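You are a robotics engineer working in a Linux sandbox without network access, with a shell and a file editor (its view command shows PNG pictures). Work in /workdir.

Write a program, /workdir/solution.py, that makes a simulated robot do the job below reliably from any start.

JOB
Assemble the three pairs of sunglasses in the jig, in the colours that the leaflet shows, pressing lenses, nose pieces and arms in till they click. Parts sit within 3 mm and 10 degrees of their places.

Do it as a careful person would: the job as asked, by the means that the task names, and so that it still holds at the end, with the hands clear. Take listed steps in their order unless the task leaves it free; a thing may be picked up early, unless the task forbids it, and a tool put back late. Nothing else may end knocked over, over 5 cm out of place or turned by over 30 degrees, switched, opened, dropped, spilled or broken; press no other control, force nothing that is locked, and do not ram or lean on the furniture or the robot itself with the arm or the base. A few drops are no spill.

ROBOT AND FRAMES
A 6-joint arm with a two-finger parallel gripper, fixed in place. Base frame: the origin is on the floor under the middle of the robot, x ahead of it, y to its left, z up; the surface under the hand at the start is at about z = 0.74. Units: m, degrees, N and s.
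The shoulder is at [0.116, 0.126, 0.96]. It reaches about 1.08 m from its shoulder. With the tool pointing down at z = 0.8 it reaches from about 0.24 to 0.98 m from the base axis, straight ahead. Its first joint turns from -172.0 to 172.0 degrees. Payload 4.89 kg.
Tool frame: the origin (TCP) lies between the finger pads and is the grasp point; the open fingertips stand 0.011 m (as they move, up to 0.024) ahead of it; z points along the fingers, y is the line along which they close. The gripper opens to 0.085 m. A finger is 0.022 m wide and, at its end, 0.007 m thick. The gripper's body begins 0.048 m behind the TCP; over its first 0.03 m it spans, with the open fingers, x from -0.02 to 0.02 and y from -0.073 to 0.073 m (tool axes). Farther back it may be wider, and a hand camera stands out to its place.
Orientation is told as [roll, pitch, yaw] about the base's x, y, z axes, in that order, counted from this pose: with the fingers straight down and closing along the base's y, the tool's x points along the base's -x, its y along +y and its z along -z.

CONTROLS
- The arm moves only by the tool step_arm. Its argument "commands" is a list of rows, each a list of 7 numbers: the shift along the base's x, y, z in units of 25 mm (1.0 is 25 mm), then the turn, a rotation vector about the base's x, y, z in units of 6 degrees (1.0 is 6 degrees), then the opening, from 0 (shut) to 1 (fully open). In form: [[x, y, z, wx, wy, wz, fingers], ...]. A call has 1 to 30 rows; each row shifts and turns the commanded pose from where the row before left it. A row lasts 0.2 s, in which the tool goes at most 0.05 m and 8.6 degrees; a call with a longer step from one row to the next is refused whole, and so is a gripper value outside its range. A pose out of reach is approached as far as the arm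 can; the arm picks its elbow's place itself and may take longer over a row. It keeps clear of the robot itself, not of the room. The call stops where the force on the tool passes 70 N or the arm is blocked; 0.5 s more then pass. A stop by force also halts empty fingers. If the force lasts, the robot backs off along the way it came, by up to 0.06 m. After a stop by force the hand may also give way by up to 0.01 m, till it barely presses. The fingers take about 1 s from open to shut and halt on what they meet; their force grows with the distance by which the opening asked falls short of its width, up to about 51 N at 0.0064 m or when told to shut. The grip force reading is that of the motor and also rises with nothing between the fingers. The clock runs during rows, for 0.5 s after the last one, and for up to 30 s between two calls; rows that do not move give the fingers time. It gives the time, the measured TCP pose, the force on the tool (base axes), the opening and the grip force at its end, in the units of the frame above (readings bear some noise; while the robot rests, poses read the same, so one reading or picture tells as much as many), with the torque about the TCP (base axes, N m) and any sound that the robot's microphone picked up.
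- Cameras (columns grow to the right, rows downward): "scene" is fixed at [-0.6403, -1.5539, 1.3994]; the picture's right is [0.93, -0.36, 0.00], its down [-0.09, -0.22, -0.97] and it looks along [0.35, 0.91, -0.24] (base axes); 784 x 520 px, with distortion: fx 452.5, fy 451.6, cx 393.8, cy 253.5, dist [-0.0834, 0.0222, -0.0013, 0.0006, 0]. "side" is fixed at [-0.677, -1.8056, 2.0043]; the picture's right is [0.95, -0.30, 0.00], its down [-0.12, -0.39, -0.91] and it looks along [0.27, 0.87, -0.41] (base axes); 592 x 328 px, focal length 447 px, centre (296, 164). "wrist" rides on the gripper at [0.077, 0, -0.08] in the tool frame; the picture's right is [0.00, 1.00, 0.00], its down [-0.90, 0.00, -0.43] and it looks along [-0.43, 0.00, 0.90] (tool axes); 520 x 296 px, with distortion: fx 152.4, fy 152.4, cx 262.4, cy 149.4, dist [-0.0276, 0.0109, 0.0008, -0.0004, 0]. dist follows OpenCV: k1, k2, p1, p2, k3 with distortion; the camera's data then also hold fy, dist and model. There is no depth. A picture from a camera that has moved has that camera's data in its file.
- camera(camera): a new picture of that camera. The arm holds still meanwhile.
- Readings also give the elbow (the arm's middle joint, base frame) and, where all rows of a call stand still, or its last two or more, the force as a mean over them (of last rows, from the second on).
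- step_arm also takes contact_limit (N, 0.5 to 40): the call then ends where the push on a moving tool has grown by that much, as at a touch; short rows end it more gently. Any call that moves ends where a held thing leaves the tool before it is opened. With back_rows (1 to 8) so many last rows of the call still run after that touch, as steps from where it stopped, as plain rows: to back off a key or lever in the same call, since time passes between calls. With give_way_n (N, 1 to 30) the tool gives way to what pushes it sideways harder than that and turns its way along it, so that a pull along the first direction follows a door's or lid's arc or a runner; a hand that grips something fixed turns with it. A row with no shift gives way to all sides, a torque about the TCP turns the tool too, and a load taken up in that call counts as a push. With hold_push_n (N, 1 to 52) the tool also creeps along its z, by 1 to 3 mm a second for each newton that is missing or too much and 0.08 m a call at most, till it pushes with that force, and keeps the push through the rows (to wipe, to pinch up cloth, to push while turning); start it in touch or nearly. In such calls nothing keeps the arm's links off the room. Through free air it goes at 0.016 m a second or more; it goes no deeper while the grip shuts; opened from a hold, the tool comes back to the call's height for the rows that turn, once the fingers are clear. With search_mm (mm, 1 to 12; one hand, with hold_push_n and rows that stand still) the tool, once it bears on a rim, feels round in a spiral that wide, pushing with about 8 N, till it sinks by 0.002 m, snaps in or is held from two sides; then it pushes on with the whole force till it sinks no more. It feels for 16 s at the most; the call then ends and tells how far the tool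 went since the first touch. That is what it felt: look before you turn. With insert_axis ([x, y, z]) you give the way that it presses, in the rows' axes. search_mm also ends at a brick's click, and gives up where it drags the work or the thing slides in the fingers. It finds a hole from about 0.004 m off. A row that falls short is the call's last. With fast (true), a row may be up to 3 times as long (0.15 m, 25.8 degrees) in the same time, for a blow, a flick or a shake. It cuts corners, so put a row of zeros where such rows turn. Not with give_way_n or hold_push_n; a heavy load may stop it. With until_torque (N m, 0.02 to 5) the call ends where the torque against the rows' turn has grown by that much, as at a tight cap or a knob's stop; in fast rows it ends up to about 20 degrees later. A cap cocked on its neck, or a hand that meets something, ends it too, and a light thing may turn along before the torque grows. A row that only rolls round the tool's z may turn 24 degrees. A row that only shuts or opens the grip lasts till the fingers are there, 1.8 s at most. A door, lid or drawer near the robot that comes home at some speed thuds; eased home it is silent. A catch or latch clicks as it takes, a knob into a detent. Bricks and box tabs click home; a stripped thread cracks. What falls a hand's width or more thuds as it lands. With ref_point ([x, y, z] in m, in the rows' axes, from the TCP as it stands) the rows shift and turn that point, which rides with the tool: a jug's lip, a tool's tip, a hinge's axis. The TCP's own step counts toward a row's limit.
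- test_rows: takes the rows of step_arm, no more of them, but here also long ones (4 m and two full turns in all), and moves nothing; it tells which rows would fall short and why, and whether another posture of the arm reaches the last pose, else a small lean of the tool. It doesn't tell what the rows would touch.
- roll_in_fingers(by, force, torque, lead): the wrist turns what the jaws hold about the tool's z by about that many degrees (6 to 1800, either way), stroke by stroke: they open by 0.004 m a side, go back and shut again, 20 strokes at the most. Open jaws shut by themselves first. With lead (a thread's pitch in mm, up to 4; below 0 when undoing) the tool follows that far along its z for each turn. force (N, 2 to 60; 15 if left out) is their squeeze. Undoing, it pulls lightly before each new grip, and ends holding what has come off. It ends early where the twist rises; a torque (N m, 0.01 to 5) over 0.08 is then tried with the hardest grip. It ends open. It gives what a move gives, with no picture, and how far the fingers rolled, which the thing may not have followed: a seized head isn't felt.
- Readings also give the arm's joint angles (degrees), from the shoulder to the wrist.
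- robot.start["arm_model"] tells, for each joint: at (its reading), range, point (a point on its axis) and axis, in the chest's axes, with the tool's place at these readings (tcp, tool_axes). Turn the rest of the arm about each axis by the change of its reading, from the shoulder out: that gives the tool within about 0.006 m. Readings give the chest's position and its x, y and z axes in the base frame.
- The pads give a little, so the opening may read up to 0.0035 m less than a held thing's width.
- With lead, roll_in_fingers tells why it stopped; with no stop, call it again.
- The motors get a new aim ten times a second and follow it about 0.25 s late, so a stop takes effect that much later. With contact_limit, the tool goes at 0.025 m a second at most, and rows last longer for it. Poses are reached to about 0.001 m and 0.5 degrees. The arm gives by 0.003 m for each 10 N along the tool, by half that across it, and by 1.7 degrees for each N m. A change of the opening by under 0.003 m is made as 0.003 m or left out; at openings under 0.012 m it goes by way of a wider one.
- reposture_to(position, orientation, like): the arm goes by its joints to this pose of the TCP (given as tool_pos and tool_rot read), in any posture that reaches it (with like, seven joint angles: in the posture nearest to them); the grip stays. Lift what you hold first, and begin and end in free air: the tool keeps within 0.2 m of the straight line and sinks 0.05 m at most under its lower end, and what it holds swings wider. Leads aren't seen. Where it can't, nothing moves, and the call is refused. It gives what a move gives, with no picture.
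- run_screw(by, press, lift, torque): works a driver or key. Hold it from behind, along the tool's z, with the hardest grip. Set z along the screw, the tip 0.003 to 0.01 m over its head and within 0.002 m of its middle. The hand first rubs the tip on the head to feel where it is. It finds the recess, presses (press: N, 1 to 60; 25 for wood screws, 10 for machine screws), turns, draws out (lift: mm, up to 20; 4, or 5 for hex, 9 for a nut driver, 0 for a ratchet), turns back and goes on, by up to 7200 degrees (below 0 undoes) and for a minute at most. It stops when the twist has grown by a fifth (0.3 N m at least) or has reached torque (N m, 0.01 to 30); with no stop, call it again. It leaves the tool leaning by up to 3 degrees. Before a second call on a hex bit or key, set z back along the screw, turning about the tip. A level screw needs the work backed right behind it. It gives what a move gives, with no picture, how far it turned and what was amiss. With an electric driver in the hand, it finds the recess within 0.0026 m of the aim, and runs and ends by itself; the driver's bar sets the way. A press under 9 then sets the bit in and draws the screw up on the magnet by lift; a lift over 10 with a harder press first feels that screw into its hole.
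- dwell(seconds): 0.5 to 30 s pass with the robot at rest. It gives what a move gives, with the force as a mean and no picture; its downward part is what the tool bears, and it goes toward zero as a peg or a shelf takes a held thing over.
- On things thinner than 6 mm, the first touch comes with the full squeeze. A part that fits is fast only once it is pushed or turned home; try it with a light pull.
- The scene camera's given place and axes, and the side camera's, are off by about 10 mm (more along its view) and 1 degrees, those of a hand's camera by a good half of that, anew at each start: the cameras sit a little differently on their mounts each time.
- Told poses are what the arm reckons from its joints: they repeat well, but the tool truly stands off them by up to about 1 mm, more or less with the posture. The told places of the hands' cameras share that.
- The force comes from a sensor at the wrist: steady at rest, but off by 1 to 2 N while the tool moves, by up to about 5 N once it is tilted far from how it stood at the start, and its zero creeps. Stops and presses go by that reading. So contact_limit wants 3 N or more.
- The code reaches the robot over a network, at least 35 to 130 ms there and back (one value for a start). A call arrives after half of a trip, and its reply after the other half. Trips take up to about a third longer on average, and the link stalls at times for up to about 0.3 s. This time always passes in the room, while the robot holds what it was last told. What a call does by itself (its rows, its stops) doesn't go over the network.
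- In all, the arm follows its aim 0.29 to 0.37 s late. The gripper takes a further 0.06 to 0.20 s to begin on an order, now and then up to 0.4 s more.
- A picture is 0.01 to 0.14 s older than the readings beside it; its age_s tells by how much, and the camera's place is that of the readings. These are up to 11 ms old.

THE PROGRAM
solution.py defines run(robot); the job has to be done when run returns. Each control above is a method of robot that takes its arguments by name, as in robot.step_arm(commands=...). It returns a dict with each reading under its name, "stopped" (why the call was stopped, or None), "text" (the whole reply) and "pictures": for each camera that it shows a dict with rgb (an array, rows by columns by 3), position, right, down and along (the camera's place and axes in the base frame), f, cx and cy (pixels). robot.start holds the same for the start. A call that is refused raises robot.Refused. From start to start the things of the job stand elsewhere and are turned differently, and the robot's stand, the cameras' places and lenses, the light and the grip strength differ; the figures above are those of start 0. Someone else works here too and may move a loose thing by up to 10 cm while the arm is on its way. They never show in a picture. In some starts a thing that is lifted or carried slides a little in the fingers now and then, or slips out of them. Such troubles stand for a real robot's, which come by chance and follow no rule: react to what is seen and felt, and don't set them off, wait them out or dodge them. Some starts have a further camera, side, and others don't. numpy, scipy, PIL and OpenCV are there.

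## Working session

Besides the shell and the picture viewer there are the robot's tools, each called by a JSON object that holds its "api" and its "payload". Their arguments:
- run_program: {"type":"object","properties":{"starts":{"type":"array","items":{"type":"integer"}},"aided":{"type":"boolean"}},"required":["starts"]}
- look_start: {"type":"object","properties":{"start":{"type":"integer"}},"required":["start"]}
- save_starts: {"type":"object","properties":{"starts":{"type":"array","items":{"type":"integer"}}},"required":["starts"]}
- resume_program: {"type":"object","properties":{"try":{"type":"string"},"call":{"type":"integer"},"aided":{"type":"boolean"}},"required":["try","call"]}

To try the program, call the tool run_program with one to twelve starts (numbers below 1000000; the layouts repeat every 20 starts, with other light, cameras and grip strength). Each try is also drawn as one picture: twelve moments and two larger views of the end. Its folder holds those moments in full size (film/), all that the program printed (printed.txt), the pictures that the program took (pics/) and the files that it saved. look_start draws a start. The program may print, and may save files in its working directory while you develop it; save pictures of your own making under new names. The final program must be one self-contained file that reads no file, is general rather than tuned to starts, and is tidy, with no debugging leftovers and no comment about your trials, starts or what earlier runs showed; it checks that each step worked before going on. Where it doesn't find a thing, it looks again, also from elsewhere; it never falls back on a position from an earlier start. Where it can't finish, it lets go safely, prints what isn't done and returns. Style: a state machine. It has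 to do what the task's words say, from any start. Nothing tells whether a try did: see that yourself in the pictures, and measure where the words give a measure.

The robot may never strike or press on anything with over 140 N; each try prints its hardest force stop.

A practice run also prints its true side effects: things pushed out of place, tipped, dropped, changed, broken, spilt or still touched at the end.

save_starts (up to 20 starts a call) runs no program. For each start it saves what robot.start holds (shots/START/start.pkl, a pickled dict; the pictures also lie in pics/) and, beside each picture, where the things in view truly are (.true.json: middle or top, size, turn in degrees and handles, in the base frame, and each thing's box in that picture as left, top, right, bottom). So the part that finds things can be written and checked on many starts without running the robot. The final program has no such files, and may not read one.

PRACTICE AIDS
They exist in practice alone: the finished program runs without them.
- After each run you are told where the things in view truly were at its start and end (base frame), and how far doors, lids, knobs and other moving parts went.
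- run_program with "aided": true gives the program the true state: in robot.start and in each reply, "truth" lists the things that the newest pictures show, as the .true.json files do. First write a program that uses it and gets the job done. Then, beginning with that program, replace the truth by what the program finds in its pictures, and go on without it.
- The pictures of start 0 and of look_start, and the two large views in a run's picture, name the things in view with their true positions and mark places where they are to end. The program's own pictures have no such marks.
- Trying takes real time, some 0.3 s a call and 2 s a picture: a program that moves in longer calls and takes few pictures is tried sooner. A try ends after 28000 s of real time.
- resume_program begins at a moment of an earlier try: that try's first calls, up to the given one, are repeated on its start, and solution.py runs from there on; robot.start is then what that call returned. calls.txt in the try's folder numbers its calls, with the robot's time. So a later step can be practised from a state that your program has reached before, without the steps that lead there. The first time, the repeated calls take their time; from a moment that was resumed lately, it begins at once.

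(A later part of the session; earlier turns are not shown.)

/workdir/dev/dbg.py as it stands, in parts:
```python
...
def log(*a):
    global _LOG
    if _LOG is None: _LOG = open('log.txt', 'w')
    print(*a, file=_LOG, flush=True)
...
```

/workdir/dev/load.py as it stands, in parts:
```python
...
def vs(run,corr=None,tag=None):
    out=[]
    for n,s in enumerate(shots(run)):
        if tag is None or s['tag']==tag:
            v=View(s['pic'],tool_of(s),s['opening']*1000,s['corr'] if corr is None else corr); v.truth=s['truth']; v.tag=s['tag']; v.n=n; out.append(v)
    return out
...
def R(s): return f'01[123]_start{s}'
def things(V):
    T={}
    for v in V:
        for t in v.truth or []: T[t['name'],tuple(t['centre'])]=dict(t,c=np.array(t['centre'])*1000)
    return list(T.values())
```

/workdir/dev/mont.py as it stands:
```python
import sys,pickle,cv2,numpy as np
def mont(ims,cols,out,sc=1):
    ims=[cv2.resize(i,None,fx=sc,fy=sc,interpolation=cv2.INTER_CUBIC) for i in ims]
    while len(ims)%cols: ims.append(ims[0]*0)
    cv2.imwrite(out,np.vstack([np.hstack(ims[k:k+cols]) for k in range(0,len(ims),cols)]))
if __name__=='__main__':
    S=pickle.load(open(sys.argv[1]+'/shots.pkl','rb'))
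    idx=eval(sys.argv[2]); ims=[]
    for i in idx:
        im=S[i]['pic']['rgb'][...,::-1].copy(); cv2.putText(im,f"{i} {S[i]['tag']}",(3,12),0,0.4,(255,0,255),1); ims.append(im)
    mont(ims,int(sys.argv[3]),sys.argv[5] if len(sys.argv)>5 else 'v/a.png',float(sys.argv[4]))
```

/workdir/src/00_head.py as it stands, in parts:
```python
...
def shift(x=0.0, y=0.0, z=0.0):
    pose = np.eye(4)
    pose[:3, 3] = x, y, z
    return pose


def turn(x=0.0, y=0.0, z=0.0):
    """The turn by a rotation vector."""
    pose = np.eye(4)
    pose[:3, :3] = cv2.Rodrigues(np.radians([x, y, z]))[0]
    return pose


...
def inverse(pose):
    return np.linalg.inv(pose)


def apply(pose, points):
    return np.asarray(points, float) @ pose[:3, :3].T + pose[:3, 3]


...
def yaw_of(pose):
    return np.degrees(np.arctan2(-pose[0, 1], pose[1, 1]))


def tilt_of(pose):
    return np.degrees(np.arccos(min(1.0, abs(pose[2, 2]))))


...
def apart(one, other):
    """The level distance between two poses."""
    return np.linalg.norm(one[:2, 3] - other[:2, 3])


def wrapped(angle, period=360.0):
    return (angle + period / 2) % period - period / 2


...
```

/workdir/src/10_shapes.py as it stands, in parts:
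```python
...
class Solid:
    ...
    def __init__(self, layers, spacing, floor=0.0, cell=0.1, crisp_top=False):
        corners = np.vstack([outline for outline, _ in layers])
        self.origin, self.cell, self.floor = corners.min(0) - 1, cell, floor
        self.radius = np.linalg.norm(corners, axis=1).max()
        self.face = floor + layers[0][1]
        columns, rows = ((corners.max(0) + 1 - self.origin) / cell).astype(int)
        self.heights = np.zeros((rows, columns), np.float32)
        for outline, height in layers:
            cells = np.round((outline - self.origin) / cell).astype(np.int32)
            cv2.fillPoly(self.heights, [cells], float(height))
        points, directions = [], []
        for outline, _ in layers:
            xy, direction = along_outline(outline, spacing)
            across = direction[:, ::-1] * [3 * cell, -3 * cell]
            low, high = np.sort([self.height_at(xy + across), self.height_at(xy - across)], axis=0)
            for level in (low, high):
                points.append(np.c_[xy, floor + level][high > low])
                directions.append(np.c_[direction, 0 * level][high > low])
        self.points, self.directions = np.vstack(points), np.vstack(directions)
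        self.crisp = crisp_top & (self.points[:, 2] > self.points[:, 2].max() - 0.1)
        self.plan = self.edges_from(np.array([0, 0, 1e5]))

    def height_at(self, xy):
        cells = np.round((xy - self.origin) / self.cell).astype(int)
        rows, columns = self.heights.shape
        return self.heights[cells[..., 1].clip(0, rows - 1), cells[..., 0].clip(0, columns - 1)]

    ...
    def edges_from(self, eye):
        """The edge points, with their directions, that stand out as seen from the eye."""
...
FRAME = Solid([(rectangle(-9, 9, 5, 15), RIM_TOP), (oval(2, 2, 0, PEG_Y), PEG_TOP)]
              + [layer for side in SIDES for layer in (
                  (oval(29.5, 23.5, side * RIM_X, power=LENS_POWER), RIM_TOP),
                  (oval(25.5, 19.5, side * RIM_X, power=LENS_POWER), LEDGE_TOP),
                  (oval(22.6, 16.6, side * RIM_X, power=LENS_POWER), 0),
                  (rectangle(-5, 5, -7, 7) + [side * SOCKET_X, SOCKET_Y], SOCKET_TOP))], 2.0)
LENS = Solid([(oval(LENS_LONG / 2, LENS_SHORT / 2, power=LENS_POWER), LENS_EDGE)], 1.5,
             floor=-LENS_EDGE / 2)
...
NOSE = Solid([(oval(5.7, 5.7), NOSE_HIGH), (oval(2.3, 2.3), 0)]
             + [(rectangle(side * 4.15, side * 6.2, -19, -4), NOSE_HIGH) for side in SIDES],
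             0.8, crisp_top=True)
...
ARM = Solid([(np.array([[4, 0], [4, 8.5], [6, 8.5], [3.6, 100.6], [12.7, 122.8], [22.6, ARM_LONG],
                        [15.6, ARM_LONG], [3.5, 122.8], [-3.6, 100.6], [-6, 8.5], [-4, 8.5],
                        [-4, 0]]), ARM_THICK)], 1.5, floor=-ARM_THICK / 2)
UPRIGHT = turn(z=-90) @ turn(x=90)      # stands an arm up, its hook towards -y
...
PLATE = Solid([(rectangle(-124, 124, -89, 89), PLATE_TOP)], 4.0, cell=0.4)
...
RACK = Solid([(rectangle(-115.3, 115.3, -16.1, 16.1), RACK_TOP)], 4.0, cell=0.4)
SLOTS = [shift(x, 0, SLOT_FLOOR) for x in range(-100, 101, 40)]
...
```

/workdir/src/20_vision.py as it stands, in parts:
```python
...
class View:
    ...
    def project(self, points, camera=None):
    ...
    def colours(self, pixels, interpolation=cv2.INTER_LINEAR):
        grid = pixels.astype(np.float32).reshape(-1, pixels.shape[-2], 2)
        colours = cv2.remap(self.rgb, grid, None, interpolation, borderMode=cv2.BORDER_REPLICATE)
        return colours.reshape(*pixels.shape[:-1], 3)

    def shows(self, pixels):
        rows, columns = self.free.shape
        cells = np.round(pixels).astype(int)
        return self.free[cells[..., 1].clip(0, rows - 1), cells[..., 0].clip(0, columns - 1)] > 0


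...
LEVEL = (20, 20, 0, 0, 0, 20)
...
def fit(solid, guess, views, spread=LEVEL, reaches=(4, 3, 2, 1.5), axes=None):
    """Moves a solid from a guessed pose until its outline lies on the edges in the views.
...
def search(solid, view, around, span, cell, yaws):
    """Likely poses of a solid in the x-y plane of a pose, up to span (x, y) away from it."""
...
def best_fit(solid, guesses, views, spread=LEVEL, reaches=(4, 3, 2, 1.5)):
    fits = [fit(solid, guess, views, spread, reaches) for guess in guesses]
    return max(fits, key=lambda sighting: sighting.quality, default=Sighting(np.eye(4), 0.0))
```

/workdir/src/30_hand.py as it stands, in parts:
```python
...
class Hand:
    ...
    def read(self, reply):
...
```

```bash
cd /workdir && cat > dev/t2.py <<'E'
from load import *
C=pickle.load(open('dev/cal.pkl','rb')); F=pickle.load(open('dev/fix.pkl','rb'))
for s in range(20):
    corr,jig=C[s]; V=vs(R(s),corr); TT=things(V); t0=time.time(); txt=[]
    for nm,S,cell,yaws,off in (('frame',FRAME,2.0,range(0,360,6),0),('nose',NOSE,1.2,range(0,360,15),-7)):
        T=[t for t in TT if nm in t['name']]; best=[(0,0,0)]*len(T); fp=[]
        for v in V[23:28]:
            c=shift(v.pose[0,3],v.pose[1,3],jig[2,3])
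            found=sorted(search(S,v,c,(130,190),cell,yaws),key=lambda x:-x.quality)
            found=[g for g in found if abs((inverse(jig)@g.pose)[:2,3]/[124,89]).max()>1 and abs((inverse(F[s][1])@g.pose)[:2,3]/[130,100]).max()>1]
            for g in found[:5]:
                f=best_fit(S,[g.pose,g.pose@shift(y=2*off)@turn(z=180)],[v],LEVEL,(2,1.5)); p=(f.pose@shift(y=off))[:2,3]
                d=[np.linalg.norm(t['c'][:2]-p) for t in T]; j=np.argmin(d)
                if d[j]<6: best[j]=max(best[j],(f.quality,g.quality,wrapped(yaw_of(f.pose)-T[j]['yaw'])))
                elif d[j]>S.radius: fp.append((f.quality,g.quality))
        txt.append(' '.join('%.2f/%.2f/%d'%b for b in best)+' FP %.2f/%.2f |'%tuple(np.max(fp,0)))
    print(s,*txt,round(time.time()-t0))
E
python dev/t2.py
```

```text
0 0.98/0.77/0 0.86/0.77/0 0.00/0.00/0 FP 0.36/0.21 | 0.00/0.00/0 0.89/0.59/0 0.96/0.66/0 FP 0.62/0.48 | 3
1 0.97/0.73/0 0.96/0.81/0 0.00/0.00/0 FP 0.30/0.30 | 0.00/0.00/0 0.88/0.61/0 0.00/0.00/0 FP 0.56/0.48 | 3
2 0.98/0.76/0 0.95/0.75/0 0.00/0.00/0 FP 0.26/0.19 | 0.88/0.57/0 0.92/0.61/0 0.00/0.00/0 FP 0.65/0.49 | 3Traceback (most recent call last):
  File "/workdir/dev/t2.py", line 16, in <module>
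    txt.append(' '.join('%.2f/%.2f/%d'%b for b in best)+' FP %.2f/%.2f |'%tuple(np.max(fp,0)))
                                                                                ~~~~~~^^^^^^
    return _wrapreduction(a, np.maximum, 'max', axis, None, out,
                          keepdims=keepdims, initial=initial, where=where)
    return ufunc.reduce(obj, axis, dtype, out, **passkwargs)
           ~~~~~~~~~~~~^^^^^^^^^^^^^^^^^^^^^^^^^^^^^^^^^^^^^
ValueError: zero-size array to reduction operation maximum which has no identity
```

```bash
cd /workdir && sed -i 's/; fp=\[\]/; fp=[(0,0)]/; s/for s in range(20)/for s in (6,7,13,14,16,18,19)/' dev/t2.py && python dev/t2.py; python - <<'E'
s=open('src/10_shapes.py').read()
s=s.replace('''        self.plan = self.edges_from(np.array([0, 0, 1e5]))
''','''        self.plan = self.edges_from(np.array([0, 0, 1e5]))
        every = int(spacing / cell)
        inner = ndimage.minimum_filter(self.heights, int(1.6 / cell))[::every, ::every]
        self.body = np.c_[self.origin + np.argwhere(inner)[:, ::-1] * every * cell,
                          floor + inner[inner > 0] / 2]
''')
open('src/10_shapes.py','w').write(s)
open('src/20_vision.py','a').write('''

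def colour_at(points, views):
    """The middling colour that the views show at these points."""
    samples = []
    for view in views:
        pixels = view.project(points)
        samples.append(view.colours(pixels)[view.shows(pixels)])
    return np.median(np.vstack(samples + [np.ones(3)]), axis=0)
''')
E
cat > dev/t.py <<'E'
from load import *
C=pickle.load(open('dev/cal.pkl','rb')); F=pickle.load(open('dev/fix.pkl','rb')); D={}
for s in range(20):
    corr,jig=C[s]; V=vs(R(s),corr); TT=things(V)
    grey=colour_at(apply(jig,PLATE.body),V[4:11])
    def add(n,c): D.setdefault(n,[]).append(c/grey)
    for t in TT:
        if 'lens' in t['name'] and t['tilt']<5: add(t['name'],colour_at(apply(shift(*t['c'])@turn(z=t['yaw']),LENS.body),V[14:17]))
        if 'frame' in t['name']:
            P=shift(*t['c'][:2],740)@turn(z=t['yaw']); v=min(V[23:],key=lambda v:apart(v.pose,P)); f=fit(FRAME,P,[v])
            if apart(v.pose,P)<130: add(t['name'],colour_at(apply(f.pose,FRAME.body),[v]))
    K=fit(RACK,F[s][2],V[21:23]); row=[]
    for k,sl in enumerate(SLOTS):
        f=best_fit(ARM,[K.pose@sl@turn(z=z)@turn(x=2)@UPRIGHT for z in (0,180)],V[21:23],(1,1,0,2,2,2)); P=f.pose@inverse(UPRIGHT)
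        add(['red','black','white'][k%3]+' arm',colour_at(apply(f.pose,ARM.body[ARM.body[:,1]>45]),V[21:23])); row.append('%.2f/%.1f'%(f.quality,tilt_of(P)))
    if s%3==2: print(s,grey,round(K.quality,2),*row)
for n,c in D.items():
    c=np.log(np.array(c)+0.03); f=np.c_[c[:,0]-c[:,1],c[:,2]-c[:,1],c.mean(1)]; print(n,len(c),np.median(D[n],0),f.min(0),f.max(0))
E
python dev/t.py
```

```text
6 0.86/0.71/0 0.82/0.72/0 0.92/0.66/0 FP 0.35/0.17 | 0.83/0.58/0 0.76/0.60/-1 0.80/0.59/0 FP 0.56/0.45 | 3
7 0.00/0.00/0 0.84/0.74/0 0.00/0.00/0 FP 0.25/0.19 | 0.89/0.57/0 0.81/0.52/-1 0.66/0.47/5 FP 0.45/0.42 | 3
13 0.90/0.72/0 0.85/0.60/0 0.00/0.00/0 FP 0.22/0.16 | 0.00/0.00/0 0.76/0.55/-2 0.77/0.54/1 FP 0.52/0.50 | 3
14 0.83/0.76/0 0.00/0.00/0 0.92/0.80/0 FP 0.25/0.18 | 0.00/0.00/0 0.63/0.47/10 0.72/0.57/2 FP 0.45/0.50 | 3
16 0.93/0.64/0 0.85/0.70/0 0.00/0.00/0 FP 0.33/0.28 | 0.94/0.59/0 0.90/0.62/1 0.84/0.61/0 FP 0.55/0.40 | 2
18 0.88/0.71/0 0.81/0.73/0 0.93/0.73/0 FP 0.21/0.17 | 0.85/0.55/0 0.74/0.61/1 0.87/0.55/0 FP 0.51/0.48 | 2
19 0.00/0.00/0 0.93/0.75/0 0.96/0.75/0 FP 0.29/0.33 | 0.00/0.00/0 0.00/0.00/0 0.00/0.00/0 FP 0.64/0.50 | 2
2 [166.05 162.69 160.94] 0.74 0.77/2.0 0.74/2.0 0.77/1.9 0.75/1.9 0.76/2.0 0.76/2.2
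5 [173.03 165.35 163.16] 0.68 0.78/2.4 0.75/2.4 0.69/2.3 0.77/2.3 0.78/2.0 0.74/1.9
8 [151.81 147.83 146.04] 0.76 0.81/2.2 0.80/2.2 0.75/2.2 0.80/2.3 0.79/2.0 0.77/2.4
11 [218.46 209.11 201.03] 0.78 0.78/2.1 0.76/2.1 0.77/2.1 0.77/1.9 0.79/2.1 0.80/2.1
14 [145.19 139.56 137.45] 0.61 0.69/2.4 0.68/2.4 0.58/1.8 0.65/2.2 0.76/1.8 0.66/1.5
17 [144.97 142.88 142.52] 0.73 0.79/2.3 0.83/2.1 0.72/2.4 0.76/2.0 0.80/2.0 0.74/2.2
black frame 14 [0.25 0.27 0.26] [-0.09 -0.13 -1.89] [ 0.01 -0.02 -0.42]
red frame 15 [0.8  0.26 0.27] [ 0.4  -0.03 -1.28] [ 1.2   0.06 -0.14]
green lens 29 [0.27 0.51 0.28] [-0.64 -0.58 -1.13] [-0.54 -0.52 -0.89]
brown lens 32 [0.62 0.37 0.16] [ 0.4  -0.88 -1.16] [ 0.51 -0.58 -0.83]
blue lens 32 [0.26 0.55 1.14] [-0.74  0.63 -0.62] [-0.56  0.73 -0.44]
red arm 40 [0.65 0.27 0.22] [ 0.63 -0.22 -1.13] [ 1.02 -0.08 -0.84]
black arm 40 [0.22 0.25 0.18] [-0.19 -0.41 -1.53] [-0.01 -0.18 -1.29]
white arm 40 [1.06 1.04 0.92] [ 0.01 -0.16 -0.14] [ 0.07 -0.1   0.16]
white frame 10 [1.13 1.11 1.03] [-0.   -0.09 -0.01] [ 0.03 -0.05  0.38]
```

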